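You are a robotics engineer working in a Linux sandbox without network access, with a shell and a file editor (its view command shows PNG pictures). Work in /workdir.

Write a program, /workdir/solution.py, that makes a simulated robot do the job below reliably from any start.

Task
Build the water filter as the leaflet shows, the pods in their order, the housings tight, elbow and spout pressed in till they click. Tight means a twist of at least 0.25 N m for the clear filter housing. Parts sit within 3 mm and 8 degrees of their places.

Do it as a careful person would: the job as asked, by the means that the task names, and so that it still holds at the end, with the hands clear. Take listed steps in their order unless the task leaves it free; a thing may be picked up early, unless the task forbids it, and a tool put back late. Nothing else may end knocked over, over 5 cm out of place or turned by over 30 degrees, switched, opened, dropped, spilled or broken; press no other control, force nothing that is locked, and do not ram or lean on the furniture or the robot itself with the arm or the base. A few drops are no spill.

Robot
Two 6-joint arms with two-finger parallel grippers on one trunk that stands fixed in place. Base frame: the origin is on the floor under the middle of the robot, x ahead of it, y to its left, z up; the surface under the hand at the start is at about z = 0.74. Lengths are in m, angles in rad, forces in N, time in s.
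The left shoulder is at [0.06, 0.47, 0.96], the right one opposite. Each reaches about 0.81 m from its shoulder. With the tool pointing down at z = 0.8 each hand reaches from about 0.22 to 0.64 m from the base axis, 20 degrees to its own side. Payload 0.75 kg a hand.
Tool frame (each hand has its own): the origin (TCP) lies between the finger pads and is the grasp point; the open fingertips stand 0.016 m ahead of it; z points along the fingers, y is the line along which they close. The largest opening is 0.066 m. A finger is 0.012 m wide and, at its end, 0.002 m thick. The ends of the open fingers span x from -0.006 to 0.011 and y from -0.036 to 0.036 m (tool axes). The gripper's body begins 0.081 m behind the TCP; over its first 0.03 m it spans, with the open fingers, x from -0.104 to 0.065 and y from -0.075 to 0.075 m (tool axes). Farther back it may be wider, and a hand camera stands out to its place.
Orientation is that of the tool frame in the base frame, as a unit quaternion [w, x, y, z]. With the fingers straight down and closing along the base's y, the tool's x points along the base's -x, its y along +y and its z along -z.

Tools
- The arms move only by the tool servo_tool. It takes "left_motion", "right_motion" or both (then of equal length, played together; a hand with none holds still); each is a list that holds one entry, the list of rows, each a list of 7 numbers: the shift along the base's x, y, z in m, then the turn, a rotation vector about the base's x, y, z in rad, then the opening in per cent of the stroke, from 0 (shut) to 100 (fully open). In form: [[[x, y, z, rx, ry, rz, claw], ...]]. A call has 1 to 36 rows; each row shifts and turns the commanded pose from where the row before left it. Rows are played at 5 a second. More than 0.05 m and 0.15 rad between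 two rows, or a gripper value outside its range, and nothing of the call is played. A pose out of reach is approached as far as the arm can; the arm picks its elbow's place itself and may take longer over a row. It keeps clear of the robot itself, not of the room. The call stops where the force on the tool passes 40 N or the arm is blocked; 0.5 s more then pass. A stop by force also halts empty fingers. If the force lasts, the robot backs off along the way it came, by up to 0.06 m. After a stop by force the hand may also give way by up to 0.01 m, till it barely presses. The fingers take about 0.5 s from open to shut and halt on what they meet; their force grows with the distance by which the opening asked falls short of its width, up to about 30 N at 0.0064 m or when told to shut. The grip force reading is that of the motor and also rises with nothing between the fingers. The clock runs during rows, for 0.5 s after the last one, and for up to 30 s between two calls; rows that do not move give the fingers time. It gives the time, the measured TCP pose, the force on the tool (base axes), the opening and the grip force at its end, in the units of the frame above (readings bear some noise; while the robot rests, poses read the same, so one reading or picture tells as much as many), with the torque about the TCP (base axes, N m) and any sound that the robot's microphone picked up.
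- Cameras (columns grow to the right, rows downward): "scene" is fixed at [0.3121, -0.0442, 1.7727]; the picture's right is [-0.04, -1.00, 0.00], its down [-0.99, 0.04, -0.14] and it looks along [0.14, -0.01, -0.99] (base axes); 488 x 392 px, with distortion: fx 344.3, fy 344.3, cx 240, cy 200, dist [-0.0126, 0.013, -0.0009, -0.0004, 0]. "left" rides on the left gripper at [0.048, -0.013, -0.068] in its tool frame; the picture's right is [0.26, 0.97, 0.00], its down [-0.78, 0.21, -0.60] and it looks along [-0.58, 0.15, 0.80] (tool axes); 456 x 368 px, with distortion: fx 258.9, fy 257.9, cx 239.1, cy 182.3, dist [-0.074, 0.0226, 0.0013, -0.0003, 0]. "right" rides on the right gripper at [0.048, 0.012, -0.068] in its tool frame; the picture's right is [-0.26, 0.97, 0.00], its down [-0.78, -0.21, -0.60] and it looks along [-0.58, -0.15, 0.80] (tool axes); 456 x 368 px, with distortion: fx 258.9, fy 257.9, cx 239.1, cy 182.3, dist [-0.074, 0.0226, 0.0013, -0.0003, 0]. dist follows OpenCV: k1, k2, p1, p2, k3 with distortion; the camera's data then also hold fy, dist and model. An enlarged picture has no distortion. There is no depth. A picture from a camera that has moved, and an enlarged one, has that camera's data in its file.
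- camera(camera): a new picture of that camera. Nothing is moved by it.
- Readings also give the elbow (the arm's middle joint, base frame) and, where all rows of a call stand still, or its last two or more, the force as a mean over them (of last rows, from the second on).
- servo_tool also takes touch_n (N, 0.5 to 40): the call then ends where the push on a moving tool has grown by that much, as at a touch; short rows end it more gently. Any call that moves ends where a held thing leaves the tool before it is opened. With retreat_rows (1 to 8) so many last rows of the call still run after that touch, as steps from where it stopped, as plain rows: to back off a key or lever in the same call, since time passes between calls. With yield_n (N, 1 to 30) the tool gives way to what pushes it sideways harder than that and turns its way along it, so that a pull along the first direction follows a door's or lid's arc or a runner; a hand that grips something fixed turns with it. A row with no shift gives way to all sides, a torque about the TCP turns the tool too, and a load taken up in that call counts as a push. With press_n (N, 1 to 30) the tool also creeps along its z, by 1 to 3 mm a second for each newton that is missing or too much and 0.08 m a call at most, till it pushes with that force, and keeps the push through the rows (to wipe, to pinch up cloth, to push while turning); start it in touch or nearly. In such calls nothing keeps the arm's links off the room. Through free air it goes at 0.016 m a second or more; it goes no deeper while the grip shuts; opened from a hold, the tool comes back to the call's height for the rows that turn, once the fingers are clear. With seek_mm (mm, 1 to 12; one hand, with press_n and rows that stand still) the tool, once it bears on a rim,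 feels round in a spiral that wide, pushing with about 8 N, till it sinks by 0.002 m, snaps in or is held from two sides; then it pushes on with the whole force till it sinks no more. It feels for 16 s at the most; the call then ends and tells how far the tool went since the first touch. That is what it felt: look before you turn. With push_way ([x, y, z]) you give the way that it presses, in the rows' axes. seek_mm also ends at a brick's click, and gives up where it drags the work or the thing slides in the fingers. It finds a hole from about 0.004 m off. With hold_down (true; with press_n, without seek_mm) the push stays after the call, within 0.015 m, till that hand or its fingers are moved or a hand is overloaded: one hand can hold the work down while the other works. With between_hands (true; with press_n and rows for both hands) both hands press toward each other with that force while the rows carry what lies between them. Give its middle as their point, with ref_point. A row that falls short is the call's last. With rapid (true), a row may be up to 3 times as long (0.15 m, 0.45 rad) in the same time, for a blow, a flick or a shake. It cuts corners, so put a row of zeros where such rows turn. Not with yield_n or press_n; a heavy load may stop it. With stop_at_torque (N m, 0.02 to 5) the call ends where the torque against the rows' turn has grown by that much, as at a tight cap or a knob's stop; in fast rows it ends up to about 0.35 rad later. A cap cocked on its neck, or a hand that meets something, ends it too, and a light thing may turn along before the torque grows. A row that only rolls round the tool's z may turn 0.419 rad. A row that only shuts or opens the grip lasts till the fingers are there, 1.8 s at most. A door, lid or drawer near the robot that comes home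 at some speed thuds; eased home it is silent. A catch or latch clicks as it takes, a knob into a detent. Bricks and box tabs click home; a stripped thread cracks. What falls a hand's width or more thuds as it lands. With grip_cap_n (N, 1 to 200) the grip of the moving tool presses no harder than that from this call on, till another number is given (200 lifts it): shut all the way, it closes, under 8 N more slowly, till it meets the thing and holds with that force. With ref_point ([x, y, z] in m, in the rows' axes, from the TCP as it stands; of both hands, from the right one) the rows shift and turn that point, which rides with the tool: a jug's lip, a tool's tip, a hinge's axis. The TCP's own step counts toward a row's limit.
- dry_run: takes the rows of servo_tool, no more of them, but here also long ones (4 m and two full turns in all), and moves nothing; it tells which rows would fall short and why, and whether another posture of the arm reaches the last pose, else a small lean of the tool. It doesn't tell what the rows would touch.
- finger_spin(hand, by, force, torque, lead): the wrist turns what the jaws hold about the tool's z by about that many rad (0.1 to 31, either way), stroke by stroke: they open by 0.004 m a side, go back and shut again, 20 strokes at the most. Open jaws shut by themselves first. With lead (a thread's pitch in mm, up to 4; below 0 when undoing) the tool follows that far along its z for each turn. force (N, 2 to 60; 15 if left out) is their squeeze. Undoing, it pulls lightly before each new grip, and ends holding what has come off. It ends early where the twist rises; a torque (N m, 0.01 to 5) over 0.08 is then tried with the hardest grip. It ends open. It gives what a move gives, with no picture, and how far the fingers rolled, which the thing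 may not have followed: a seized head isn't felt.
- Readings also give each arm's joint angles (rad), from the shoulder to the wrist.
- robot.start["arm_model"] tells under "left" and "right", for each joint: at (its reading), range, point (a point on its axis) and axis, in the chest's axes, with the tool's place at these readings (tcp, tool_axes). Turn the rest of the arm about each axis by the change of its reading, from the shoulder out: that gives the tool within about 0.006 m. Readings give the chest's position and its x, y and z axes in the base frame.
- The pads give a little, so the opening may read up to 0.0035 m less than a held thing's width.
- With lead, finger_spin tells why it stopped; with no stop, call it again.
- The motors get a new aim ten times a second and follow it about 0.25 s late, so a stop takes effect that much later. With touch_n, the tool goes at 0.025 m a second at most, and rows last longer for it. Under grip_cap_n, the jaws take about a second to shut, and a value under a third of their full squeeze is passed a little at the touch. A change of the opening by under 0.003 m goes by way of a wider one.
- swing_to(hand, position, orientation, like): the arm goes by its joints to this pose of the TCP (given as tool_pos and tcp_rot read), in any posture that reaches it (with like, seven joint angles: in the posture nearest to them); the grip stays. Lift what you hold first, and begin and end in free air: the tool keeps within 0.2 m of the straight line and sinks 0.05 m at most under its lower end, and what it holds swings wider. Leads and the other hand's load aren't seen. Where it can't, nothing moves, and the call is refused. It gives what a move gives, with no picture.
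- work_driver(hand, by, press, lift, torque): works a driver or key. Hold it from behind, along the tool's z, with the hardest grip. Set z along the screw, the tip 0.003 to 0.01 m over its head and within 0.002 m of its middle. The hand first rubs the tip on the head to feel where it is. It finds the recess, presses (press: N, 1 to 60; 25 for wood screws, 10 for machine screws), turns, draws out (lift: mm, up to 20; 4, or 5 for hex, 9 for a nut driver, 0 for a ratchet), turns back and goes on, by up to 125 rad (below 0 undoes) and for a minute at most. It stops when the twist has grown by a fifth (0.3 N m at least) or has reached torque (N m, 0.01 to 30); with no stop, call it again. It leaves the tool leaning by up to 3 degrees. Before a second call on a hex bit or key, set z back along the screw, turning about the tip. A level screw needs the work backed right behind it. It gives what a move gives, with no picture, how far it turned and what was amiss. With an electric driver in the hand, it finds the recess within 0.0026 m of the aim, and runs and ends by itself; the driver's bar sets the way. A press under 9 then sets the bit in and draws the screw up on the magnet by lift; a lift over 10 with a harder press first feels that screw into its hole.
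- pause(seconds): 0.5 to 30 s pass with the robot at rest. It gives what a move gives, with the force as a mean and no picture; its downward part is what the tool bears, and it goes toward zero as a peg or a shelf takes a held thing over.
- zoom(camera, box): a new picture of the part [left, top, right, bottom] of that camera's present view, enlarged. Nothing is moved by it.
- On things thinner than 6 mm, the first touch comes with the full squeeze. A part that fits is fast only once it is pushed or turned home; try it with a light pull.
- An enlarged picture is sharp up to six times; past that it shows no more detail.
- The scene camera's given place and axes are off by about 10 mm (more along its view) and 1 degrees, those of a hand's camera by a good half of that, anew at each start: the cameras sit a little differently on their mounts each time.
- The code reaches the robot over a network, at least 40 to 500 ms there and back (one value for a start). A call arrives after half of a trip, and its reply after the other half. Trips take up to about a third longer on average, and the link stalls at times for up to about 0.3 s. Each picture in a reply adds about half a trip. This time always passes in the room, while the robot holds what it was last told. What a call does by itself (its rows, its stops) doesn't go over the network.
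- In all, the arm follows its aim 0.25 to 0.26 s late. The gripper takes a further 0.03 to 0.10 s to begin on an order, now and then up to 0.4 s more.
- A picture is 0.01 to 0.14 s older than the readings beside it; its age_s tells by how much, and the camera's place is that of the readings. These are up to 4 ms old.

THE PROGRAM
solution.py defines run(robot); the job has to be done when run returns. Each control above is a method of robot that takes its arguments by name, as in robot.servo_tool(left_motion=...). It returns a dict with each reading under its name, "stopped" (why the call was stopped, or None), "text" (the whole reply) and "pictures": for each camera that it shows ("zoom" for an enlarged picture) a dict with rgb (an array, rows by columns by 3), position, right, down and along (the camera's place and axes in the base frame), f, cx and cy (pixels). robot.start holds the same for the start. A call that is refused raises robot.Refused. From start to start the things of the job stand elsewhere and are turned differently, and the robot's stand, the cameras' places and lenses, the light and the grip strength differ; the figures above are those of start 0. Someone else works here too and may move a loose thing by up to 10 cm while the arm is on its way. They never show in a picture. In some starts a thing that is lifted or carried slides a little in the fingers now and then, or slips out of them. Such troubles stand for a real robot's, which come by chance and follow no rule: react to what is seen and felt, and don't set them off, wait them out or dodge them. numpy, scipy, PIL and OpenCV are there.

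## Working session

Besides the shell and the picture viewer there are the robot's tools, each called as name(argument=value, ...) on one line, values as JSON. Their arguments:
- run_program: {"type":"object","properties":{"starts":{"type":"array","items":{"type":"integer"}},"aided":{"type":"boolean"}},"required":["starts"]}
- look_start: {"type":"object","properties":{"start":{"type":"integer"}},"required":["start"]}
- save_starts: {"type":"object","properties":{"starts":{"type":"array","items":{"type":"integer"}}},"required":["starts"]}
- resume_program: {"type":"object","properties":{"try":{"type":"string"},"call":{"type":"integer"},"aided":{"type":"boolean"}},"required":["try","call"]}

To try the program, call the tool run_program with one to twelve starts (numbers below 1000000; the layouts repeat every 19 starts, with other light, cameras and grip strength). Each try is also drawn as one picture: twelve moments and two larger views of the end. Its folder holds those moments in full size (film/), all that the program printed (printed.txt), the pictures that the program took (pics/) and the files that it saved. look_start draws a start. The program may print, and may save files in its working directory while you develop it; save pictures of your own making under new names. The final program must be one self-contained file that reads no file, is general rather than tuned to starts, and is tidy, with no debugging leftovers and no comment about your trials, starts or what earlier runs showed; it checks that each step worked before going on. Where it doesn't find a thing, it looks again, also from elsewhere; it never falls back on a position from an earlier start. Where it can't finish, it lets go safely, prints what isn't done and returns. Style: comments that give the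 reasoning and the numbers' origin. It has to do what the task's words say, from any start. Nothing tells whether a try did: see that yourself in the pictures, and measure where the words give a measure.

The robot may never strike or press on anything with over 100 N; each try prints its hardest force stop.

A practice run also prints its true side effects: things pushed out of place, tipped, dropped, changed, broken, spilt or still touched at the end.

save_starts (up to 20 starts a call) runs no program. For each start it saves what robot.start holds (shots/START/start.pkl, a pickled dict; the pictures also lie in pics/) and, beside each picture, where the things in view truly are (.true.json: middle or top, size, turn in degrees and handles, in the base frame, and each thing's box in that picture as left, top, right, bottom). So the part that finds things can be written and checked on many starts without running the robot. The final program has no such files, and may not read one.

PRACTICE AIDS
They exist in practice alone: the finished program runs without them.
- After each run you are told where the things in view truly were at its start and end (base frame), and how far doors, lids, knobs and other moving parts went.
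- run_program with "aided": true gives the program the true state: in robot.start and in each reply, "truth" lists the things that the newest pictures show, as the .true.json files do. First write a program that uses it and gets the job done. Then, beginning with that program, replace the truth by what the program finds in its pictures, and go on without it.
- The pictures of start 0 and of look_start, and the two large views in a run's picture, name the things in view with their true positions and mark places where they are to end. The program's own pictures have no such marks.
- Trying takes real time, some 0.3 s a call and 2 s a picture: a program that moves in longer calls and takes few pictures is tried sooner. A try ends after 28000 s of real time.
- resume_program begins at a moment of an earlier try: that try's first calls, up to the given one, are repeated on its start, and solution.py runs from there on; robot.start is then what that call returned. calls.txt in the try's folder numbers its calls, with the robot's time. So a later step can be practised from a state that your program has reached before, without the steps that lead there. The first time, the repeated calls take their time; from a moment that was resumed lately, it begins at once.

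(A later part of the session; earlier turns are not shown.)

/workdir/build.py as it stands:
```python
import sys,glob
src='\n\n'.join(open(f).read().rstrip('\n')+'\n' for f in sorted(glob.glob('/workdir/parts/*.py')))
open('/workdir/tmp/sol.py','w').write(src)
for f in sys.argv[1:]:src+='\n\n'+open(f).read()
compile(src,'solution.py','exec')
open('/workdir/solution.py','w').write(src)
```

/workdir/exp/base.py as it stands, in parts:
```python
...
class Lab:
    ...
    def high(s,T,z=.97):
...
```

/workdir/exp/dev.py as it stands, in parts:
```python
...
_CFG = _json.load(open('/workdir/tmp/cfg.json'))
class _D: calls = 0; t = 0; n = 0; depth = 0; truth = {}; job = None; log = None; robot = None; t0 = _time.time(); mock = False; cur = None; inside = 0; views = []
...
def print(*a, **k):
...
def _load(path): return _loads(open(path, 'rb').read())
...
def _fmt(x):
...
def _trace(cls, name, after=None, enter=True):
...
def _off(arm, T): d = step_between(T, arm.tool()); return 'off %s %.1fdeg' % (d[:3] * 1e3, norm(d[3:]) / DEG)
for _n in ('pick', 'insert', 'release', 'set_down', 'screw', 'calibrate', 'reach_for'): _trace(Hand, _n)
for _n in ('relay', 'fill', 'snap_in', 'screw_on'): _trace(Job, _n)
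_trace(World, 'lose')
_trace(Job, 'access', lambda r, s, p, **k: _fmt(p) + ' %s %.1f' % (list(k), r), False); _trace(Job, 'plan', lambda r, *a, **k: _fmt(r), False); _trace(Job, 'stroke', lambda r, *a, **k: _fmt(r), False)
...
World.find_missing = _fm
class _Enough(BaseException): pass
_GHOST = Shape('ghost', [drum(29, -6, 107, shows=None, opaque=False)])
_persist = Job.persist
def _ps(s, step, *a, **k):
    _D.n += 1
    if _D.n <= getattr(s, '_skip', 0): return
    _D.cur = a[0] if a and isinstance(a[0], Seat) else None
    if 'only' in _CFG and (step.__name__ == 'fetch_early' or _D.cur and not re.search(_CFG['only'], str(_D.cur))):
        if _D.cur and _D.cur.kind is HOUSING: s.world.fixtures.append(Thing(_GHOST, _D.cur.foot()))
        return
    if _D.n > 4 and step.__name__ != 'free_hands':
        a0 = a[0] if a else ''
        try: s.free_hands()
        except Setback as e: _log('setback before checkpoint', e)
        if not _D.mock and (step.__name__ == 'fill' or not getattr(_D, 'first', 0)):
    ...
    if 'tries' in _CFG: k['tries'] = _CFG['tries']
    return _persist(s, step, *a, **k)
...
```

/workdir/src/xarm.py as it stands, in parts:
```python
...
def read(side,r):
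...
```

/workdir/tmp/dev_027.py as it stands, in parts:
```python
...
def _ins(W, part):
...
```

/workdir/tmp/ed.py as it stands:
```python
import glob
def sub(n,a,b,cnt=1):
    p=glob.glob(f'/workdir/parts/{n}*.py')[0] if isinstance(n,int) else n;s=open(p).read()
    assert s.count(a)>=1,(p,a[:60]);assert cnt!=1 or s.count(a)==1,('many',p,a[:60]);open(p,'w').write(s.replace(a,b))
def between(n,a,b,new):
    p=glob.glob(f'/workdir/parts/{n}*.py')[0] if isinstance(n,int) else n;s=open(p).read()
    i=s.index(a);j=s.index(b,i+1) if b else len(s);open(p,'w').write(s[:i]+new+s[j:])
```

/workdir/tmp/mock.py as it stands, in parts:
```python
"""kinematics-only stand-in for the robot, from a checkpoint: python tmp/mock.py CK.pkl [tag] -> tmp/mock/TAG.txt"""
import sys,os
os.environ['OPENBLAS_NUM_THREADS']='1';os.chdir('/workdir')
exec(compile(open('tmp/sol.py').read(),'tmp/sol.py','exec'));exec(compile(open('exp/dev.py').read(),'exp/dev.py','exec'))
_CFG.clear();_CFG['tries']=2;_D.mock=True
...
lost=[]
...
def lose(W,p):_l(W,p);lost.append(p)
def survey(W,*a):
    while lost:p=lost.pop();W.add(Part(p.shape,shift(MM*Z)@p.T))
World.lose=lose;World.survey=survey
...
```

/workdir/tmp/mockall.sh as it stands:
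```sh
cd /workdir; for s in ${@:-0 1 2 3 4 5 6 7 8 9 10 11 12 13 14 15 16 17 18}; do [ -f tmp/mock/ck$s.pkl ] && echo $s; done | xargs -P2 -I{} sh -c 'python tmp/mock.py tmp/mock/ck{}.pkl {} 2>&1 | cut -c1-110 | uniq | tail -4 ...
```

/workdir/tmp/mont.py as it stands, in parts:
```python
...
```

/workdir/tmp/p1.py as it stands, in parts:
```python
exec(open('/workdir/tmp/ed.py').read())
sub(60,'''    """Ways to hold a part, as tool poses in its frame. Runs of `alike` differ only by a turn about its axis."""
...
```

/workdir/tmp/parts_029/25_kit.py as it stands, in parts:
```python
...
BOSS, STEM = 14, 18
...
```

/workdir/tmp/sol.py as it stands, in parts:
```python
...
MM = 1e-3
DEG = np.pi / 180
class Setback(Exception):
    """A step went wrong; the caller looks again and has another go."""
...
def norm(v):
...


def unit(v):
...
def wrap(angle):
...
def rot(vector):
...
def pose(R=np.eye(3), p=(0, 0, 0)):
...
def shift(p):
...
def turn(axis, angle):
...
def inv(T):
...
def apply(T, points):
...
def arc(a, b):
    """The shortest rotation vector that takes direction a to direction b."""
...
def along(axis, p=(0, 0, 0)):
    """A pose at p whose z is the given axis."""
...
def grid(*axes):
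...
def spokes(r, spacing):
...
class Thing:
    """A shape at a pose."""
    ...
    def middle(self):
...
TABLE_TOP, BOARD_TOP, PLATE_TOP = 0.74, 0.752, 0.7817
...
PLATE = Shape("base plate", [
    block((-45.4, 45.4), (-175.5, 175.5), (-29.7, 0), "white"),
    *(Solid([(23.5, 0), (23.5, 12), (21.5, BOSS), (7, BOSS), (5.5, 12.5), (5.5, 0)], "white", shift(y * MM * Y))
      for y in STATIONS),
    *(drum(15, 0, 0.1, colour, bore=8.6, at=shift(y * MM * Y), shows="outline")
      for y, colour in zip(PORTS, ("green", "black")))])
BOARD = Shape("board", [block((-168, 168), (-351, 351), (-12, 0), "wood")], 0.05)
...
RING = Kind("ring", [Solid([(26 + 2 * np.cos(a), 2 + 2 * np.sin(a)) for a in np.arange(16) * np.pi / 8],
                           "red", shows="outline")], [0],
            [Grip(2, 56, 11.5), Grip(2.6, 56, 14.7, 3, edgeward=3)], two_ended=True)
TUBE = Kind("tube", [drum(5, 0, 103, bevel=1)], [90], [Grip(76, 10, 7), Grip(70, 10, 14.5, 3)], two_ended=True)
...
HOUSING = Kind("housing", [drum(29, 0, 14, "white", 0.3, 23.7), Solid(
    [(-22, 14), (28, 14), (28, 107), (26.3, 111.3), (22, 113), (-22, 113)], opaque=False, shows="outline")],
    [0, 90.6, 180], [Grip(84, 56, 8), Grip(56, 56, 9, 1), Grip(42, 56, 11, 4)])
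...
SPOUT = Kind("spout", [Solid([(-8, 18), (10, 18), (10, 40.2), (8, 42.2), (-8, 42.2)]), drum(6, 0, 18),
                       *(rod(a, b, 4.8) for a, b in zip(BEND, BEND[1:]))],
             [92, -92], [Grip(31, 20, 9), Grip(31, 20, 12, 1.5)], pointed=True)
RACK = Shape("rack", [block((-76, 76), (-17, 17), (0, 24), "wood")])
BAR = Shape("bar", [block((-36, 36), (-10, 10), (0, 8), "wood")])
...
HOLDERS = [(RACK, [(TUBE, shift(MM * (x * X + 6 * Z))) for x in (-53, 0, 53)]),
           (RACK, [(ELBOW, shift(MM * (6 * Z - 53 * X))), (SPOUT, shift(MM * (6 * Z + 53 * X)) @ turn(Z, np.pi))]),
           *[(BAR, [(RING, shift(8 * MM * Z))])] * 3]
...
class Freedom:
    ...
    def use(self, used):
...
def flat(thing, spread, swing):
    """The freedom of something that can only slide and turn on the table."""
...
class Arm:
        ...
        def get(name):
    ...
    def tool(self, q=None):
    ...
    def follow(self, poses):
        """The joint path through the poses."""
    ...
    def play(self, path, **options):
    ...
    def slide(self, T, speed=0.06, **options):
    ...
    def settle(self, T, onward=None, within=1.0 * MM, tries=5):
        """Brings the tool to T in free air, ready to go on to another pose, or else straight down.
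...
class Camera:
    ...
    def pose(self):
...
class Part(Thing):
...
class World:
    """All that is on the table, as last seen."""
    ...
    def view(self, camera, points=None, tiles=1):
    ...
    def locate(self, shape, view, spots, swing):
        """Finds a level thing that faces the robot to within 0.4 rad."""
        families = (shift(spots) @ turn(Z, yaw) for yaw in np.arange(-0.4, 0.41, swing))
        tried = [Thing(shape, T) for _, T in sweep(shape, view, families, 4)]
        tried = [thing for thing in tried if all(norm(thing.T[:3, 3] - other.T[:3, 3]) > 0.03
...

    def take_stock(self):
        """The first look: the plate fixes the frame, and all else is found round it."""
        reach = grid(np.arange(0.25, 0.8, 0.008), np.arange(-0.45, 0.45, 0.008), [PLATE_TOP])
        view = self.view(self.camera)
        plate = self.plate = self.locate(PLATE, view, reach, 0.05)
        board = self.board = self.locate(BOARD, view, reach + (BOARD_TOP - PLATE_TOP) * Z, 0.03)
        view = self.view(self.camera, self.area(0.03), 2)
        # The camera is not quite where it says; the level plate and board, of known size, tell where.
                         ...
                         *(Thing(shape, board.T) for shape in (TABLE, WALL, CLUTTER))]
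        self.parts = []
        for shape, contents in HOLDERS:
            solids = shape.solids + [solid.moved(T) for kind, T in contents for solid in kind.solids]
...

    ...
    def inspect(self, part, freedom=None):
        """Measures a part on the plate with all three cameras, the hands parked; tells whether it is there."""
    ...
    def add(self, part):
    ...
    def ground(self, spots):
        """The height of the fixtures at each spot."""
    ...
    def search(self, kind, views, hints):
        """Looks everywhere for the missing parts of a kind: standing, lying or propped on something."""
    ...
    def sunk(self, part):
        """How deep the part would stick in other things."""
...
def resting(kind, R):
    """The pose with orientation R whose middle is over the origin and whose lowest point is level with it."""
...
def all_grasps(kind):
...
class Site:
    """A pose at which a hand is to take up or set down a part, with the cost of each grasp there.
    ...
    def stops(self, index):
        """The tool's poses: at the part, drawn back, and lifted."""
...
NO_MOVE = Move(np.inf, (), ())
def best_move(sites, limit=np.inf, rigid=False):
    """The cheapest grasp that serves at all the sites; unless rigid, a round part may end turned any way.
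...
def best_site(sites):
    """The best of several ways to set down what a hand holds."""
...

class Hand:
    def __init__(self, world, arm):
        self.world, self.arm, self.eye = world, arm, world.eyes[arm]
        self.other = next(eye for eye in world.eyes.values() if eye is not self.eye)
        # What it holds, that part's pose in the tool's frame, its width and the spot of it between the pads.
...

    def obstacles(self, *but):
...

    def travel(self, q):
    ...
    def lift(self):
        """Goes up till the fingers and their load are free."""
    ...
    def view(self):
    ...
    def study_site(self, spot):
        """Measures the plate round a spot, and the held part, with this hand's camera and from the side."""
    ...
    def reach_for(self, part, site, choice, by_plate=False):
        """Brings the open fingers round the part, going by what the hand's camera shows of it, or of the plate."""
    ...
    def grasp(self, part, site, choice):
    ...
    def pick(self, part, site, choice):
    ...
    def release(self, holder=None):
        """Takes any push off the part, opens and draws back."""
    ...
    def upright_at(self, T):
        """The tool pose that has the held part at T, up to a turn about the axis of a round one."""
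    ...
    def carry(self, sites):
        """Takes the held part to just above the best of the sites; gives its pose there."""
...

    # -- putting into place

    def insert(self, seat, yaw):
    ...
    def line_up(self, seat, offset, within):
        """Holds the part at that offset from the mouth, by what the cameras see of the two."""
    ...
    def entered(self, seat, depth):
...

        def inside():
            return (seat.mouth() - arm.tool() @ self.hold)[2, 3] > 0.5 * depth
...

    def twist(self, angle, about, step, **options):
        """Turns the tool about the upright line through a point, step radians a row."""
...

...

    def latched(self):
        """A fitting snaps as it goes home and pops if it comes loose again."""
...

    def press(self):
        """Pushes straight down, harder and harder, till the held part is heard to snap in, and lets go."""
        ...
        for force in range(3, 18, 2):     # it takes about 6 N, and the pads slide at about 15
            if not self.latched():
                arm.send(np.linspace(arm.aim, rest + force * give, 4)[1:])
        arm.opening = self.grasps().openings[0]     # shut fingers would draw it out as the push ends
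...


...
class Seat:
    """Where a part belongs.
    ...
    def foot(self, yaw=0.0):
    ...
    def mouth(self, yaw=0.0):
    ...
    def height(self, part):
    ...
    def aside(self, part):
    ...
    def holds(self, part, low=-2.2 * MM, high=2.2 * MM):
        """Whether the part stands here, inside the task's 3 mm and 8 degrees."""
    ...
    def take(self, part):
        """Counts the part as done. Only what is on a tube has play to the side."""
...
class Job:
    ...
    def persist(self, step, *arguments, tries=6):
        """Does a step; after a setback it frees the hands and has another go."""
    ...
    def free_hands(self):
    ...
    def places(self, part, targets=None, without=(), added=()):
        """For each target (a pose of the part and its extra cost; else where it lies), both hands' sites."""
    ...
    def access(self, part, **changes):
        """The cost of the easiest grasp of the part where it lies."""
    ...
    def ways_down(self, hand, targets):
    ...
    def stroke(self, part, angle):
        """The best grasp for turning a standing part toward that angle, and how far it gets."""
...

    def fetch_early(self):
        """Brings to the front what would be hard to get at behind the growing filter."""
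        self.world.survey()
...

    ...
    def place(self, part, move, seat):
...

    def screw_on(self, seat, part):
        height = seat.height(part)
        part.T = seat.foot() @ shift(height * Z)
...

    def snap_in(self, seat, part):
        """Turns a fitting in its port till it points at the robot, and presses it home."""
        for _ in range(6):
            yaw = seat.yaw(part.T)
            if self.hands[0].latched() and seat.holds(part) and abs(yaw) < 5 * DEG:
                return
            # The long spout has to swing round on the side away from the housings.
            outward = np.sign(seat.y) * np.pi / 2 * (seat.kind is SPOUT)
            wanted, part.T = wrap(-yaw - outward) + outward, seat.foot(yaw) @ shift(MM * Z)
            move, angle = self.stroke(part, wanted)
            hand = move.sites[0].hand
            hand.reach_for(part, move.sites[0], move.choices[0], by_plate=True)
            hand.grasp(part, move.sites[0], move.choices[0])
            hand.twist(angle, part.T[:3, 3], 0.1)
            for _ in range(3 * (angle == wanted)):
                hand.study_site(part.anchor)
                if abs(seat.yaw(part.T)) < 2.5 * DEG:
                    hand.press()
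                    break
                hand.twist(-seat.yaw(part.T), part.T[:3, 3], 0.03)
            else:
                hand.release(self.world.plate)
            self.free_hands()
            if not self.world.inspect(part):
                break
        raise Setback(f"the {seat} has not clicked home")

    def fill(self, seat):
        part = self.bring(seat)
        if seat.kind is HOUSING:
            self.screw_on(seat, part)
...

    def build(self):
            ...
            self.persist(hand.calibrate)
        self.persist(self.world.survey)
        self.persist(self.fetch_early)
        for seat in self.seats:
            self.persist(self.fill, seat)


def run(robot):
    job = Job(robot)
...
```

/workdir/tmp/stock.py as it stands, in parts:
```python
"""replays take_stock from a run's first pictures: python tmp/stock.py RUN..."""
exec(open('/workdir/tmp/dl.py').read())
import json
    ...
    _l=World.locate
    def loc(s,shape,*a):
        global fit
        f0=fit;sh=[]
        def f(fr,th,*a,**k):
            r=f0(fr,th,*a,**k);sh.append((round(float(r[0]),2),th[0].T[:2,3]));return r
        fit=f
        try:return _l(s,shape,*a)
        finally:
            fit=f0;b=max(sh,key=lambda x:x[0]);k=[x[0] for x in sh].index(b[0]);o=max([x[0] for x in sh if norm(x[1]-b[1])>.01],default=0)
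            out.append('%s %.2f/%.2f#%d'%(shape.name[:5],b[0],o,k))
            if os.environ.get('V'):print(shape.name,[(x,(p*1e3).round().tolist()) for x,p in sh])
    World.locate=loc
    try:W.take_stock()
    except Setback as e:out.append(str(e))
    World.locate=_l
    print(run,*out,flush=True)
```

View /workdir/tmp/a.png

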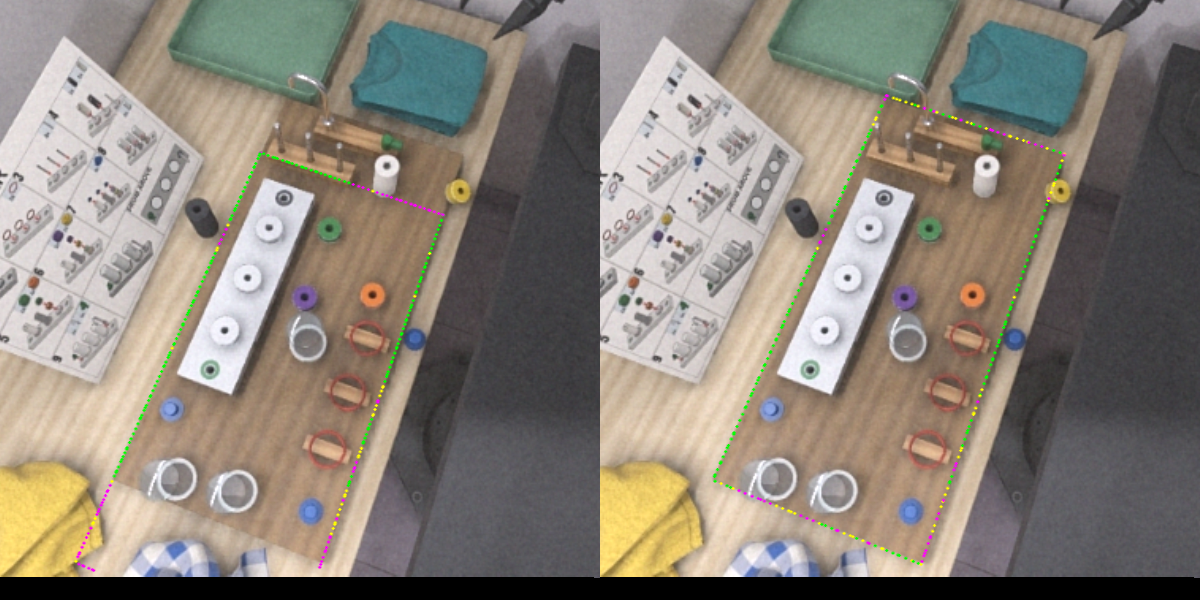

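```bash
cd /workdir; cat > tmp/e.py <<'E'
exec(open('tmp/ed.py').read())
between(50,'        tried = [Thing(shape, T) for _, T in sweep(shape, view, families, 4)]','    def take_stock','''        holders = [thing.T[:3, 3] for thing in self.fixtures if thing.shape in (RACK, BAR)]
        tried = [(score, Thing(shape, T)) for score, T in sweep(shape, view, families, 4)
                 if all(norm(T[:3, 3] - place) > 0.03 for place in holders)][:8]
        # The fit judges only what is in the picture, the sweep's score the whole outline.
        merits = [score + fit([flat(thing, 4 * MM, swing / 2)], [thing], [view])[0] for score, thing in tried]
        if max(merits, default=0) < 0.6:
            raise Setback(f"the {shape.name} is not to be seen")
        return tried[int(np.argmax(merits))][1]

''')
sub(50,'''        view = self.view(self.camera)
        plate = self.plate''','''        view, self.fixtures, self.parts = self.view(self.camera), [], []
        plate = self.plate''')
sub(50,'''        self.parts = []
        for shape, contents in HOLDERS:''','''        for shape, contents in HOLDERS:''')
between('tmp/stock.py','    def loc(','    World.locate=loc','''    def loc(s,shape,*a):
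        global fit,sweep
        f0,s0=fit,sweep;sh=[];sc={}
        def sw(*a):
            r=s0(*a);sc.update({T.tobytes():x for x,T in r});return r
        def f(fr,th,*a,**k):
            c=sc[th[0].T.tobytes()];r=f0(fr,th,*a,**k);sh.append((round(float(r[0]+c),2),th[0].T[:2,3]));return r
        fit,sweep=f,sw
        try:return _l(s,shape,*a)
        finally:
            fit,sweep=f0,s0;b=max(sh,key=lambda x:x[0]);o=max([x[0] for x in sh if norm(x[1]-b[1])>.015 and (shape.name!='bar' or abs(x[1][0]-b[1][0])>.01)],default=0)
            out.append('%d/%d'%(100*b[0],100*o))
''')
sub('tmp/stock.py','print(run,*out,flush=True)','print(run[3:],*out,*[((t.T-W.plate.T)[:2,3]*1e3).round().astype(int) for t in W.fixtures[1:3]],flush=True)')
E
python tmp/e.py; python build.py; for s in $(ls runs | grep '^02[0-9]' | sed 's/.*start//' | sort -nu); do ls -d runs/02*_start$s | tail -1 | sed 's/runs.//'; done | xargs -P2 -n10 python tmp/stock.py 2>&1 | tail -45
```

```text
_start0 110/67 112/83 155/121 132/92 120/67 156/0 155/0 154/0 [-90  -1] [184  24]
_start10 102/76 98/84 143/113 123/96 121/77 158/0 154/0 151/0 [-90   1] [174  37]
_start1 106/71 120/96 149/0 127/92 117/83 160/0 160/0 154/0 [-91   1] [154  77]
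_start11 109/75 128/105 153/114 133/98 123/78 157/0 156/0 153/0 [-90   1] [169 -41]
_start2 107/77 126/105 145/0 125/85 108/68 161/0 159/0 158/0 [-90   1] [190  22]
_start12 107/69 103/94 156/122 123/101 117/77 150/0 146/0 145/0 [-91   1] [128  11]
_start3 111/69 117/104 152/0 115/94 122/74 147/0 141/0 140/0 [-90  -1] [167  20]
_start13 120/73 131/103 145/0 123/87 112/0 154/0 153/0 148/0 [-90  -1] [178  36]
_start4 111/76 128/108 146/0 124/88 123/78 158/0 154/0 152/0 [-90   1] [151 103]
_start14 109/70 135/112 154/119 122/92 119/69 155/0 156/0 155/0 [-90  -1] [128 -45]
_start5 101/67 130/102 148/115 122/92 122/75 157/0 157/0 157/0 [-90  -2] [151 -34]
_start6 108/74 94/90 142/109 134/93 111/56 157/0 146/0 141/0 [-90   1] [173 -11]
_start15 103/76 91/81 148/110 118/87 118/72 153/0 147/0 146/0 [-90  -1] [181  -5]
_start7 115/79 134/109 150/108 133/112 132/78 161/0 154/0 151/0 [-90   1] [177 -15]
_start16 107/72 126/98 154/111 129/92 113/81 157/0 156/0 155/0 [-90  -2] [142  52]
_start8 109/76 124/107 145/0 133/99 117/77 164/0 162/0 159/0 [-90   1] [184  66]
_start17 103/75 140/112 144/0 133/95 121/78 162/0 160/0 156/0 [-90   0] [168 -80]
_start9 105/73 138/0 135/0 118/81 103/66 149/0 146/0 144/0 [-90   2] [172  -8]
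_start18 118/84 135/102 151/110 128/91 112/0 159/0 157/0 156/0 [-91   1] [165  43]
_start20 104/0 114/96 149/112 121/89 114/70 158/0 158/0 158/0 [-90  -1] [154  80]
_start21 103/73 114/94 153/0 131/90 112/76 157/0 158/0 157/0 [-90   0] [189  22]
_start32 105/73 115/92 151/111 129/93 115/75 161/0 161/0 158/0 [-91   1] [176  34]
_start22 108/66 113/102 152/0 128/94 118/75 152/0 151/0 151/0 [-90   0] [169  18]
_start33 113/83 118/98 151/111 121/92 114/82 160/0 153/0 148/0 [-90   1] [126 -45]
_start23 114/85 139/108 146/111 131/94 120/75 163/0 162/0 161/0 [-91   2] [151 100]
_start34 123/79 133/105 151/0 126/92 111/0 161/0 160/0 157/0 [-90   0] [179  -8]
_start24 108/70 110/94 142/107 126/93 111/78 156/0 151/0 147/0 [-90   0] [149 -36]
_start35 110/71 124/103 150/0 127/96 122/62 157/0 155/0 155/0 [-90   0] [145  48]
_start26 107/64 105/89 147/0 127/97 120/87 166/0 166/0 158/0 [-90   0] [177 -14]
_start36 108/78 135/105 143/100 130/96 119/72 160/0 157/0 147/0 [-90   1] [169 -81]
_start27 103/0 111/97 147/110 132/94 119/78 154/0 153/0 147/0 [-90  -1] [183  68]
_start37 105/65 111/92 148/0 131/91 113/79 163/0 161/0 156/0 [-90   3] [167  41]
_start28 110/74 135/113 148/111 121/83 105/0 161/0 159/0 155/0 [-90   5] [171 -14]
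_start38 107/79 111/98 146/115 132/107 128/83 155/0 152/0 151/0 [-90   3] [184  20]
_start29 121/87 102/83 145/0 124/91 123/59 154/0 150/0 147/0 [-89  -1] [173  39]
_start41 112/71 109/95 153/112 125/79 90/53 162/0 161/0 159/0 [-91   4] [167  18]
_start30 102/72 99/85 150/118 107/84 109/70 156/0 153/0 149/0 [-90   1] [171 -43]
_start31 101/66 120/99 150/0 123/99 121/82 159/0 154/0 153/0 [-90   1] [128  10]
```

```bash
cd /workdir; cat > tmp/e.py <<'E'
exec(open('tmp/ed.py').read())
sub(50,'''        board = self.board = self.locate(BOARD, view, reach + (BOARD_TOP - PLATE_TOP) * Z, 0.03)
''','''        # The board's ends hardly show against the table, but the plate lies about midway between them.
        under = apply(plate.T, grid(np.arange(-0.125, 0.13, 0.005), np.arange(-0.02, 0.021, 0.005), [PLATE.low[2]]))
        board = self.board = self.locate(BOARD, view, under, 0.03)
''')
E
python tmp/e.py; python build.py; python tmp/stock.py 029_start41 029_start30 022_start6 2>&1 | tail; cat > tmp/t.py <<'E'
exec(open('/workdir/tmp/dl.py').read())
for s in range(19):
    J=_load(f'tmp/mock/ck{s}.pkl');W=J.world;o=[]
    L=open(f'tmp/mock/{s}.txt').read();early=L[:L.index(' fill ')]
    for p in W.parts:
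        x,y,z=apply(inv(W.plate.T),p.middle)
        if not p.holder and x>.03:o.append('%s(%d,%d t%d d%d)%s'%(p.shape.name,x*1e3,y*1e3,p.tilt/DEG,1e3*min(norm((p.middle-a.shoulder-a.base_error)[:2]) for a in W.arms),'*' if re.search('relay +'+re.escape(_fmt(p)[:-3]),early) else ''))
    print(s,*o,'| relays',early.count(' relay '),L.count(' relay '))
E
python tmp/t.py
```

```text
    class R:
    ...<2 lines>...
        def zoom(s,**k):return {'pictures':{'zoom':pic(next(it))}}
  File "/workdir/tmp/stock.py", line 11, in R
    start={'pictures':{c:pic(f'runs/{run}/pics/000_{c}.png') for c in('scene','left','right')}}
                         ~~~^^^^^^^^^^^^^^^^^^^^^^^^^^^^^^^^
  File "/workdir/tmp/stock.py", line 5, in pic
    p=json.load(open(f[:-4]+'.json'));p['rgb']=cv2.imread(f)[...,::-1].copy();return p
                ~~~~^^^^^^^^^^^^^^^^
FileNotFoundError: [Errno 2] No such file or directory: 'runs/022_start6/pics/000_scene.json'
0 cap(113,-61 t0 d715)* black cartridge(103,-253 t0 d625) housing(162,109 t55 d755) housing(164,233 t57 d701) | relays 1 4
1 cap(100,150 t0 d681)* black cartridge(106,-66 t0 d708) housing(132,230 t54 d672) cap(83,-127 t43 d657) white cartridge(135,-262 t0 d654) | relays 1 4
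2 cap(41,213 t0 d593) black cartridge(143,-143 t89 d696) white cartridge(134,-229 t89 d655) housing(126,262 t0 d649) | relays 0 2
3 cap(37,227 t0 d587) black cartridge(113,-72 t0 d710) | relays 0 1
4 purple pod(124,-223 t0 d678) white cartridge(118,-284 t0 d660) housing(140,231 t38 d749) | relays 0 2
5 housing(146,313 t90 d709) | relays 0 4
6 yellow pod(87,-216 t29 d619) white cartridge(121,-37 t0 d733) housing(177,234 t90 d724) cap(126,-105 t0 d702) cap(91,99 t21 d713)* | relays 1 3
7 cap(95,62 t19 d726) white cartridge(99,-208 t0 d624) housing(115,183 t0 d678) housing(145,291 t90 d663) | relays 0 0
8 cap(40,235 t0 d598) cap(131,-156 t0 d676) black cartridge(98,-55 t0 d698) housing(154,150 t54 d739) | relays 0 2
9 cap(121,-265 t0 d632) black cartridge(128,74 t0 d751)* housing(167,269 t90 d697) cap(84,145 t38 d675) | relays 1 3
10 orange pod(108,-216 t6 d640) white cartridge(98,61 t0 d721)* housing(71,247 t0 d602) | relays 1 2
11 cap(108,-67 t0 d700)* housing(67,306 t0 d593) housing(116,219 t0 d671) | relays 1 3
12 white cartridge(146,-314 t89 d635) housing(161,281 t90 d705) | relays 0 2
13 cap(90,-103 t28 d666) black cartridge(131,-29 t0 d739) white cartridge(143,-261 t89 d653) housing(58,302 t0 d579) housing(154,80 t55 d765)* | relays 1 2
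14 housing(110,229 t0 d700) | relays 0 2
15 cap(74,281 t0 d605) cap(125,150 t0 d708) white cartridge(135,-129 t0 d698) orange pod(107,-267 t2 d622) | relays 0 1
16 orange pod(98,-94 t1 d678)* black cartridge(99,-236 t0 d619) housing(41,224 t0 d594) | relays 1 3
17 cap(96,-40 t0 d652)* cap(104,273 t0 d678)* black cartridge(126,24 t89 d709)* white cartridge(119,-124 t89 d639) | relays 4 5
18 housing(111,180 t0 d736) housing(150,-5 t46 d728) | relays 0 3
```

```bash
cd /workdir; python tmp/stock.py 029_start41 029_start30; cat > tmp/t.py <<'E'
exec(open('/workdir/tmp/dl.py').read())
rng=np.random.default_rng(1)
for s in map(int,sys.argv[1:]):
    J=_load(f'tmp/mock/ck{s}.pkl');W=J.world;o=[];_D.job=J
    kinds=[x.kind for x in J.seats]
    for p in list(W.parts):
        x,y,z=apply(inv(W.plate.T),p.middle)
        if p.holder or x<.03:continue
        earlier = J.seats[:kinds.index(p.shape) + kinds.count(p.shape) - 1]
        used = [o for o in W.parts if o.shape in kinds[:kinds.index(p.shape)]]
        T0=p.T;n=a=b=0
        for k in range(200):
            d=rng.uniform(-.1,.1,3)*(1-Z)
            if not .04<norm(d)<.1:continue
            R=pose(T0[:3,:3]) if p.tilt>85*DEG else np.eye(4) if p.shape.length<.04 or p.tilt<.1 else pose(rot(arc(T0[:3,2],T0[:3,2]*(1-Z)))@T0[:3,:3])
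            c=apply(T0,p.shape.middle)+d;c[2]=W.ground(c[None])[0];p.T=shift(c)@resting(p.shape,R)
            if W.sunk(p)>2*MM or c[2]>.76:continue
            n+=1;l=J.access(p,without=used,added=[Thing(x.kind,x.foot()) for x in earlier])
            if l==np.inf:b+=1;a+=J.access(p)==np.inf
            if n==8:break
        p.T=T0;o.append('%s(%d) %d/%d'%(p.shape.name[-9:],p.middle[1]*1e3,a,b))
    print(s,*o,flush=True)
E
seq 0 18 | xargs -P2 -n5 python tmp/t.py
```

```text
_start41 112/71 109/81 153/112 125/79 91/59 162/0 161/0 159/0 [-91   4] [167  18]
_start30 102/72 98/0 150/117 107/83 108/71 156/0 154/0 150/0 [-90   1] [171 -43]
5 housing(252) 4/4
0 cap(-98) 4/5 cartridge(-290) 0/0 housing(73) 3/4 housing(196) 0/0
1 cap(128) 5/5 cartridge(-88) 0/0 housing(208) 0/0 cap(-149) 0/0 cartridge(-284) 0/0
6 ellow pod(-240) 0/0 cartridge(-61) 4/5 housing(210) 4/4 cap(-129) 1/4 cap(75) 6/7
7 cap(49) 8/8 cartridge(-221) 0/0 housing(170) 0/0 housing(279) 0/0
2 cap(171) 0/0 cartridge(-185) 0/2 cartridge(-271) 0/0 housing(221) 0/0
3 cap(201) 0/0 cartridge(-97) 0/0
8 cap(203) 1/2 cap(-190) 2/2 cartridge(-88) 1/1 housing(117) 1/2
4 urple pod(-316) 4/4 cartridge(-377) 0/0 housing(138) 1/1
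10 range pod(-250) 0/0 cartridge(27) 1/1 housing(213) 0/0
9 cap(-304) 0/0 cartridge(35) 4/4 housing(230) 3/3 cap(106) 3/3
11 cap(-111) 4/4 housing(262) 0/0 housing(174) 0/0
12 cartridge(-423) 1/1 housing(171) 2/2
15 cap(253) 0/0 cap(122) 3/3 cartridge(-156) 0/0 range pod(-295) 1/1
13 cap(-152) 0/1 cartridge(-78) 1/1 cartridge(-310) 0/0 housing(253) 0/0 housing(31) 1/1
14 housing(202) 1/1
16 range pod(-119) 2/2 cartridge(-261) 0/0 housing(198) 0/0
17 cap(-181) 1/1 cap(132) 2/2 cartridge(-116) 7/7 cartridge(-265) 0/0
18 housing(55) 0/0 housing(-130) 0/2
```

```bash
cd /workdir; cat > tmp/moves.py <<'E'
import glob,re,sys
for f in sorted(glob.glob(f'/workdir/runs/{sys.argv[1]}_start*/log.txt')):
    L=open(f).read().splitlines()
    for i,l in enumerate(L):
        if 'is not where it was' in l and 'plate' not in l:
            a=[x for x in L[:i] if 'reach_for' in x][-1];a=re.search(r'reach_for \w (.*?t\d+)',a).group(1)
            b=[x for x in L[i:] if ' search [' in x][:1]
            print(f.split('/')[-2],l.split()[0],a,'->',b and b[0].partition('search')[2][:60])
E
python tmp/moves.py '02[4-9]'
```

```text
027_start28 487 purple pod@[ 407. -154.  762.] t0 -> []
029_start32 621 cap@[ 623. -112.  753.] t28 ->  ['cap@[656. -42. 748.] t0']
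029_start36 435 orange pod@[ 426. -293.  762.] t0 ->  ['orange pod@[ 350. -315.  762.] t0']
029_start37 463 yellow pod@[ 360. -318.  762.] t0 ->  ['yellow pod@[ 450. -298.  762.] t0']
```

```bash
cd /workdir; cat > tmp/e.py <<'E'
exec(open('tmp/ed.py').read())
# --- rake
sub(80,'''    def fetch_early(self):
''','''    def raking(self, part):
        """How best to push the part along the plate, toward the nearer arm, with the flank of a slanting tube."""
        way = np.sign(part.middle[1]) * self.world.plate.T[:3, 1]
        level = part.middle * (1 - Z) + (apply(part.T, part.shape.surface)[:, 2].min() + 7 * MM) * Z
        starts = [site for tube in self.world.parts if tube.shape is TUBE for place in self.places(tube) for site in place]
        best = NO_MOVE
        for hand, slant in product(self.hands, (0.3, 0.6, 1.0)):
            back = unit((hand.arm.shoulder - level) * (1 - Z))
            ends = [Site(hand, Thing(TUBE, along(Z + slant * back, level - 8 * MM * back + distance * way)),
                         all_grasps(TUBE), hand.obstacles(part), 4 * (1 - slant), 0.03) for distance in (-0.042, 0.04)]
            for start in starts:
                if start.hand is hand:
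                    best = min(best, best_move([start, *ends], best.cost), key=lambda move: move.cost)
        return best

    def rake_in(self):
        """Gets at what lies too far behind the plate for any fingers."""
        for _ in range(4):
            self.free_hands()
            self.world.survey()
            for part in self.world.parts:
                move = self.raking(part) if self.access(part, without=self.world.parts) == np.inf else NO_MOVE
                if move is not NO_MOVE:
                    break
            else:
                return
            start, *ends = move.sites
            hand = start.hand
            hand.pick(min(self.world.parts, key=lambda tube: norm(tube.middle - start.part.middle)), start, move.choices[0])
            first = hand.carry(self.ways_down(hand, [(ends[0].part.T, 0)]))
            hand.arm.settle(hand.upright_at(first), hand.upright_at(ends[1].part.T), 2 * MM, 2)
            hand.arm.slide(hand.upright_at(ends[1].part.T), 0.04)
            self.world.lose(part)

    def fetch_early(self):
''')
sub(80,'''        self.persist(self.world.survey)
        self.persist(self.fetch_early)
''','''        self.persist(self.world.survey)
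        self.persist(self.rake_in)
        self.persist(self.fetch_early)
''')
sub('exp/dev.py',"(step.__name__ == 'fetch_early' or","(step.__name__ in ('fetch_early', 'rake_in') or")
sub('exp/dev.py',"_trace(World, 'lose')","_trace(World, 'lose'); _trace(Job, 'raking', lambda r, *a: _fmt(r), False)")
sub('tmp/mock.py',"def survey(W,*a):\n    while lost:p=lost.pop();W.add(Part(p.shape,shift(MM*Z)@p.T))","def survey(W,*a):\n    while lost:p=lost.pop();W.add(Part(p.shape,shift(MM*Z+.045*Y*(p.middle[0]>W.plate.T[0,3]+.07 and abs(p.middle[1])<.1))@p.T))")
E
python tmp/e.py; python build.py; sh tmp/mockall.sh 7; grep -v "access\|travel\|grip\|settle" tmp/mock/7.txt | head -30 | cut -c1-260
```

```text
[7] setback: out of reach
[7] 7 20 seats 4 relays 502 calls 1371 s sim, 83 s cpu 149 MB
   0    0.0 raking -> right c10.9 [tube@[ 493. -250.  810.] t0 c0.8 hd20 tl10 q[ 0.5  0.4  1.7 -0.1  0.8  0.2]] [tube@[633.  71. 782.] t45 c5.5 hd39 tl55 q[ 0.8  1.2  0.7 -0.4  0.2  0.6]] (0c 0.6s)
   0    0.0 pick R tube@[ 493. -250.  810.] t0  
   0    0.0  reach_for R tube@[ 493. -250.  810.] t0  
   3    8.0   advance -> off [0. 0. 0.] 0.0deg F [0. 0. 0.] (1c 0.0s)
   8   22.2 PRINT setback: out of reach
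  11   33.8 set_down R 
  13   37.6  release R
  15   40.6  lose  tube@[409.  48. 790.] t45
  16   46.8 raking -> left c3.3 [tube@[409.  48. 791.] t45 c0.6 hd11 tl35 q[-1.2  0.8  1.3  0.7  1.  -1.7]] [tube@[632. 106. 782.] t45 c0.5 hd-37 tl35 q[-0.6  0.9  1.1 -0.1  0.5 -0. ]] (0c 0.3s)
  16   46.8 pick L tube@[409.  48. 791.] t45  
  16   46.8  reach_for L tube@[409.  48. 791.] t45  
  19   57.2   advance -> off [ 0. -0. -0.] 0.0deg F [0. 0. 0.] (1c 0.0s)
  24   70.4 lose  cap@[655.  50. 752.] t19
  26   77.6 set_down L 
  28   81.4  release L
  30   84.4  lose  tube@[369. -52. 790.] t45
  31   88.8 plan -> left c18.7 [housing@[674. 171. 797.] t0 c0.1 hd-27 tl35 q[-0.5  0.9  1.   0.   0.6 -0. ]] [housing@[429.  48. 808.] t0 c9.5 hd-80 tl35 q[-0.8  0.6  1.6 -0.7  0.6  1.1]] False (0c 1.1s)
  31   88.8 relay  housing@[674. 171. 797.] t0 left c18.7 [housing@[674. 171. 797.] t0 c0.1 hd-27 tl35 q[-0.5  0.9  1.   0.   0.6 -0. ]] [housing@[429.  48. 808.] t0 c9.5 hd-80 tl35 q[-0.8  0.6  1.6 -0.7  0.6  1.1]]
  31   88.8  pick L housing@[674. 171. 797.] t0  
  31   88.8   reach_for L housing@[674. 171. 797.] t0  
  34   97.0    advance -> off [-0.  0.  0.] 0.0deg F [0. 0. 0.] (1c 0.0s)
  37  104.6  set_down L 
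  39  108.4   release L
  41  111.6   lose  housing@[429.  48. 808.] t0
  42  115.4 plan -> left c24.2 [cap@[655.  95. 753.] t19 c3.3 hd-33 tl39 q[-0.6  1.1  0.9  0.   0.5 -0.3]] [cap@[ 350. -152.  760.] t0 c11.2 hd-40 tl55 q[-1.3  1.1  1.   1.3  0.5 -1.7]] False (0c 3.9s)
  42  115.4 relay  cap@[655.  95. 753.] t19 left c24.2 [cap@[655.  95. 753.] t19 c3.3 hd-33 tl39 q[-0.6  1.1  0.9  0.   0.5 -0.3]] [cap@[ 350. -152.  760.] t0 c11.2 hd-40 tl55 q[-1.3  1.1  1.   1.3  0.5 -1.7]]
  42  115.4  pick L cap@[655.  95. 753.] t19  
  42  115.4   reach_for L cap@[655.  95. 753.] t19  
  45  123.8    advance -> off [ 0. -0.  0.] 0.0deg F [0. 0. 0.] (1c 0.0s)
  48  132.4  set_down L 
```

```bash
cd /workdir; cat > tmp/e.py <<'E'
exec(open('tmp/ed.py').read())
between(80,'    def raking(','    def fetch_early(self):','''    def raking(self, part, tube):
        """How best to push the part along the plate, toward the nearer arm, with the flank of the slanting tube."""
        way = np.sign(part.middle[1]) * self.world.plate.T[:3, 1]
        level = part.middle * (1 - Z) + (apply(part.T, part.shape.surface)[:, 2].min() + 7 * MM) * Z
        best = NO_MOVE
        for start, slant, end in product(self.places(tube)[0], (0.3, 0.6, 1.0), (0.04, 0.02, 0)):
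            hand, back = start.hand, unit((start.hand.arm.shoulder - level) * (1 - Z))
            ends = [Site(hand, Thing(TUBE, along(Z + slant * back, level - 8 * MM * back + distance * way)),
                         start.grasps, hand.obstacles(part), 20 - 4 * slant - 400 * end, 0.03) for distance in (-0.042, end)]
            best = min(best, best_move([start, *ends], best.cost), key=lambda move: move.cost)
        return best

    def rake_in(self):
        """Borrows a tube from its rack to get at what lies too far behind the plate for any fingers."""
        world = self.world
        for _ in range(4):
            self.free_hands()
            world.survey()
            stranded = [part for part in world.parts if self.access(part, without=world.parts) == np.inf]
            tubes = [part for part in world.parts if part.shape is TUBE and part.holder]
            ways = [(self.raking(part, tube), part, tube) for part, tube in product(stranded, tubes)]
            if all(move is NO_MOVE for move, _, _ in ways):
                return
            move, part, tube = min(ways, key=lambda way: way[0].cost)
            hand, rack, hole = move.sites[0].hand, tube.holder, Seat(world.plate, TUBE, 0, 0, STEM, 1)
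            hole.home = inv(world.plate.T) @ min((rack.T @ T for _, T in HOLDERS[0][1]), key=lambda T: norm((T - tube.T)[:3, 3]))
            hand.pick(tube, move.sites[0], move.choices[0])
            world.lose(part)
            hand.rake(move.sites[1:], move.choices[1:])
            self.place(tube, move, hole)
            tube.holder = rack

''')
sub(80,'''        self.persist(self.world.survey)
        self.persist(self.rake_in)
''','''        self.persist(self.rake_in)
''')
sub(70,'''    # -- putting into place
''','''    def rake(self, sites, choices):
        """Draws the held tube's end from one site to the other."""
        tools = [site.stops(choice)[0] for site, choice in zip(sites, choices)]
        first, last = (shift((site.part.T - T @ self.hold)[:3, 3]) @ T for site, T in zip(sites, tools))
        self.travel(self.arm.follow([shift(sites[0].rise * Z) @ first])[0])
        self.arm.settle(first, last, 2 * MM, 2)
        self.arm.slide(last, 0.04)
        self.lift()

    # -- putting into place
''')
sub('exp/dev.py',"    if _D.n <= getattr(s, '_skip', 0): return\n","    if _D.n <= getattr(s, '_skip', 0) - (_D.mock and s._skip == 4): return\n")
sub('exp/dev.py',"(step.__name__ in ('fetch_early', 'rake_in') or","(step.__name__ == 'fetch_early' or")
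sub('exp/dev.py',"'calibrate', 'reach_for')","'calibrate', 'reach_for', 'rake')")
sub('exp/dev.py',"class _Enough(","""_ins = Hand.insert
def _insert(s, seat, yaw): _D.cur = seat; return _ins(s, seat, yaw)
Hand.insert = _insert
class _Enough(""")
E
python tmp/e.py; python build.py; sh tmp/mockall.sh 7; grep -v "access\|travel\|grip\|settle" tmp/mock/7.txt | head -14 | cut -c1-260; grep -n "RACK =" -A2 parts/25_kit.py;  grep -n "^SPOUT =" -A4 parts/25_kit.py | tail -3
```

```text
[7] 7 20 seats 4 relays 488 calls 1333 s sim, 60 s cpu 147 MB
   0    0.0 raking -> right c10.9 [tube@[ 493. -250.  810.] t0 c0.8 hd20 tl10 q[ 0.5  0.4  1.7 -0.1  0.8  0.2]] [tube@[633.  71. 782.] t45 c5.5 hd39 tl55 q[ 0.8  1.2  0.7 -0.4  0.2  0.6]] (0c 0.4s)
   0    0.0 raking -> right c11.0 [tube@[ 546. -249.  810.] t0 c1.0 hd-20 tl10 q[ 0.5  0.6  1.4 -0.2  0.9  0.9]] [tube@[633.  71. 782.] t45 c5.5 hd39 tl55 q[ 0.8  1.2  0.7 -0.4  0.2  0.6]] (0c 0.4s)
   0    0.0 raking -> right c11.1 [tube@[ 599. -249.  810.] t0 c1.0 hd40 tl10 q[ 0.4  0.7  1.2 -0.   1.  -0.3]] [tube@[633.  71. 782.] t45 c5.5 hd39 tl55 q[ 0.8  1.2  0.7 -0.4  0.2  0.6]] (0c 0.4s)
   0    0.0 pick R tube@[ 493. -250.  810.] t0  
   0    0.0  reach_for R tube@[ 493. -250.  810.] t0  
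   3    8.0   advance -> off [0. 0. 0.] 0.0deg F [0. 0. 0.] (1c 0.0s)
   5   10.8 lose  cap@[655.  50. 752.] t19
   5   10.8 rake R  
  12   39.2 insert R tube at station 2 0.000
  14   43.0  advance -> off [ 0.  0. -0.] 0.0deg F [0. 0. 0.] (1c 0.0s)
  14   43.0  entered -> True (0c 0.0s)
  15   44.2  advance -> off [0. 0. 0.] 0.0deg F [0. 0. 0.] (1c 0.0s)
  15   44.2  release R base plate@[560. -13. 774.] t0
  18   51.0 plan -> left c16.5 [housing@[674. 171. 797.] t0 c0.1 hd-27 tl35 q[-0.5  0.9  1.   0.   0.6 -0. ]] [housing@[370. -92. 808.] t0 c8.2 hd-60 tl35 q[-1.1  0.8  1.2  0.1  0.5 -0.1]] False (0c 1.2s)
77:RACK = Shape("rack", [block((-76, 76), (-17, 17), (0, 24), "wood")])
78-BAR = Shape("bar", [block((-36, 36), (-10, 10), (0, 8), "wood")])
79-PAGE = turn(Y, -61 * DEG)
75-             [92, -92], [Grip(31, 20, 9), Grip(31, 20, 12, 1.5)], pointed=True)
76-
77-RACK = Shape("rack", [block((-76, 76), (-17, 17), (0, 24), "wood")])
```

```bash
cd /workdir; cat > tmp/e.py <<'E'
exec(open('tmp/ed.py').read())
sub(80,'''    def screw_on(self, seat, part):
''','''    def straighten(self, stack):
        """Centres what is on a tube before the housing covers it; pods shear at the least touch."""
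        top, part = stack[-2], stack[-2].part
        for left in range(3)[::-1]:
            self.free_hands()
            freedom = flat(part, 3 * MM, 0)
            if not self.world.inspect(part, freedom):
                freedom.use(np.zeros(6))
            offset = top.aside(part)
            for seat in (top.column[0], *stack):
                seat.part.T = seat.foot() @ shift(offset * min(seat.home[2, 3] / top.home[2, 3], 1))
                seat.take(seat.part)
            move = best_site(self.places(part, [(part.T, 0)])[0]) if left and norm(offset) > 1.7 * MM else NO_MOVE
            if move is NO_MOVE:
                return
            hand = move.sites[0].hand
            hand.reach_for(part, move.sites[0], move.choices[0], by_plate=True)
            hand.grasp(part, move.sites[0], move.choices[0])
            for seat in stack:
                seat.part.done = False      # while they move, they are no landmarks
            hand.line_up(top, shift((MM - top.depth) * Z), 0.9 * MM)
            hand.release(self.world.plate)
            top.take(part)

    def screw_on(self, seat, part):
''')
sub(80,'''        for seat in self.seats:
            self.persist(self.fill, seat)
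''','''        for seat in self.seats:
            if seat.kind is HOUSING:
                self.persist(self.straighten, [other for other in self.seats if other.column and other.y == seat.y])
            self.persist(self.fill, seat)
''')
between(80,'    def snap_in(','    def fill(','''    def snap_in(self, seat, part):
        """Turns a fitting in its port till it points at the robot, and presses it home."""
        heard, presses = False, 0
        for _ in range(7):
            # A snap can go unheard right after a pop. Loose, the spout leans and the elbow stands a millimetre high.
            heard = latched(self.sounds) if self.sounds else heard
            snug = part.tilt < 1.4 * DEG if seat.kind is SPOUT else seat.height(part) < 0.6 * MM
            yaw = seat.yaw(part.T)
            if sum([heard, snug, presses > 1]) > 1 and seat.holds(part) and abs(yaw) < 5.5 * DEG:
                return
            # The long spout has to swing round on the side away from the housings.
            outward = np.sign(seat.y) * np.pi / 2 * (seat.kind is SPOUT)
            wanted, part.T = wrap(-yaw - outward) + outward, seat.foot(yaw) @ shift(MM * Z)
            move, angle = self.stroke(part, wanted)
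            hand = move.sites[0].hand
            self.sounds.clear()
            hand.reach_for(part, move.sites[0], move.choices[0], by_plate=True)
            hand.grasp(part, move.sites[0], move.choices[0])
            if abs(yaw) < 3.5 * DEG or hand.point(seat, angle, angle == wanted):
                hand.press()
                presses += 1
            else:
                hand.release(self.world.plate)
            self.free_hands()
            part.T = seat.foot(seat.yaw(part.T))
            if not self.world.inspect(part):
                break
        raise Setback(f"the {seat} has not clicked home")

''')
between(70,'    def latched(self):','    def press(self):','''    def point(self, seat, angle, last):
        """Turns the held fitting in its port; tells whether this last stroke has made it point the right way."""
        arm, part = self.arm, self.part
        arm.slide(shift(3 * MM * Z) @ arm.tool(arm.goal))       # so that it does not snap in on the way
        self.twist(angle, part.T[:3, 3], 0.1)
        for _ in range(3 * last):
            self.study_site(part.anchor)
            if abs(seat.yaw(part.T)) < 3 * DEG:
                return True
            self.twist(-seat.yaw(part.T), part.T[:3, 3], 0.03)
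        return False

''')
sub(70,"            if not self.latched():\n","            if not latched(arm.sounds):\n")
sub(70,'''

class Hand:
''','''

def latched(sounds):
    """A fitting snaps as it goes home and pops if it comes loose again."""
    return sounds[-1:] in (["snap"], ["click"])


class Hand:
''')
between(70,'''        def inside():''','    def twist(','''        def sunk():
            return (seat.mouth() - arm.tool() @ self.hold)[2, 3]
        if sunk() < 0.5 * depth:
            centre = arm.tool(arm.goal)
            arm.play(arm.follow([*(shift(4 * MM * spokes(1, 0.5)) @ centre), centre]))
        self.study_site(seat.mouth()[:3, 3])
        enough = 2.5 * MM if part.shape is RING else 0.5 * depth    # a ring slides off the boss's chamfer by itself
        return sunk() > enough and part.tilt < 11 * DEG and norm((part.T - seat.mouth())[:2, 3]) < 6 * MM

''')
sub('exp/dev.py',"'snap_in', 'screw_on')","'snap_in', 'screw_on', 'straighten')")
sub('exp/dev.py',"    if 'only' in _CFG and (","""    if step.__name__ == 'straighten':
        _D.cur = top = a[0][-2]
        if not a[0][-1].part: return
        if _CFG.get('shear') and len(a[0]) > 2:
            h = top.home; top.home = h @ turn(Z, _D.calls) @ shift(4 * MM * X) @ turn(Z, -_D.calls); top.column[0].home, h0 = top.home @ inv(h) @ top.column[0].home, top.column[0].home
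            _persist(s, step, *a); top.home, top.column[0].home = h, h0
            for o in a[0]: o.part.T = o.foot()
    if 'only' in _CFG and (""")
E
python tmp/e.py; python build.py; sh tmp/mockall.sh 7 2
```

```text
[2] 2 20 seats 2 relays 448 calls 1223 s sim, 44 s cpu 153 MB
[7] 7 20 seats 4 relays 486 calls 1330 s sim, 71 s cpu 146 MB
```

```bash
cd /workdir; df -h . | tail -1; du -sh runs; echo '{"keep":1,"tries":4,"minutes":130,"shear":1}' > tmp/cfg.json; python build.py exp/dev.py; rm -rf tmp/parts_030; cp -r parts tmp/parts_030; ls tmp/halt
```

```text
/dev/vda        252G   13G   69G  16% /
11G	runs
ls: cannot access 'tmp/halt': No such file or directory
```

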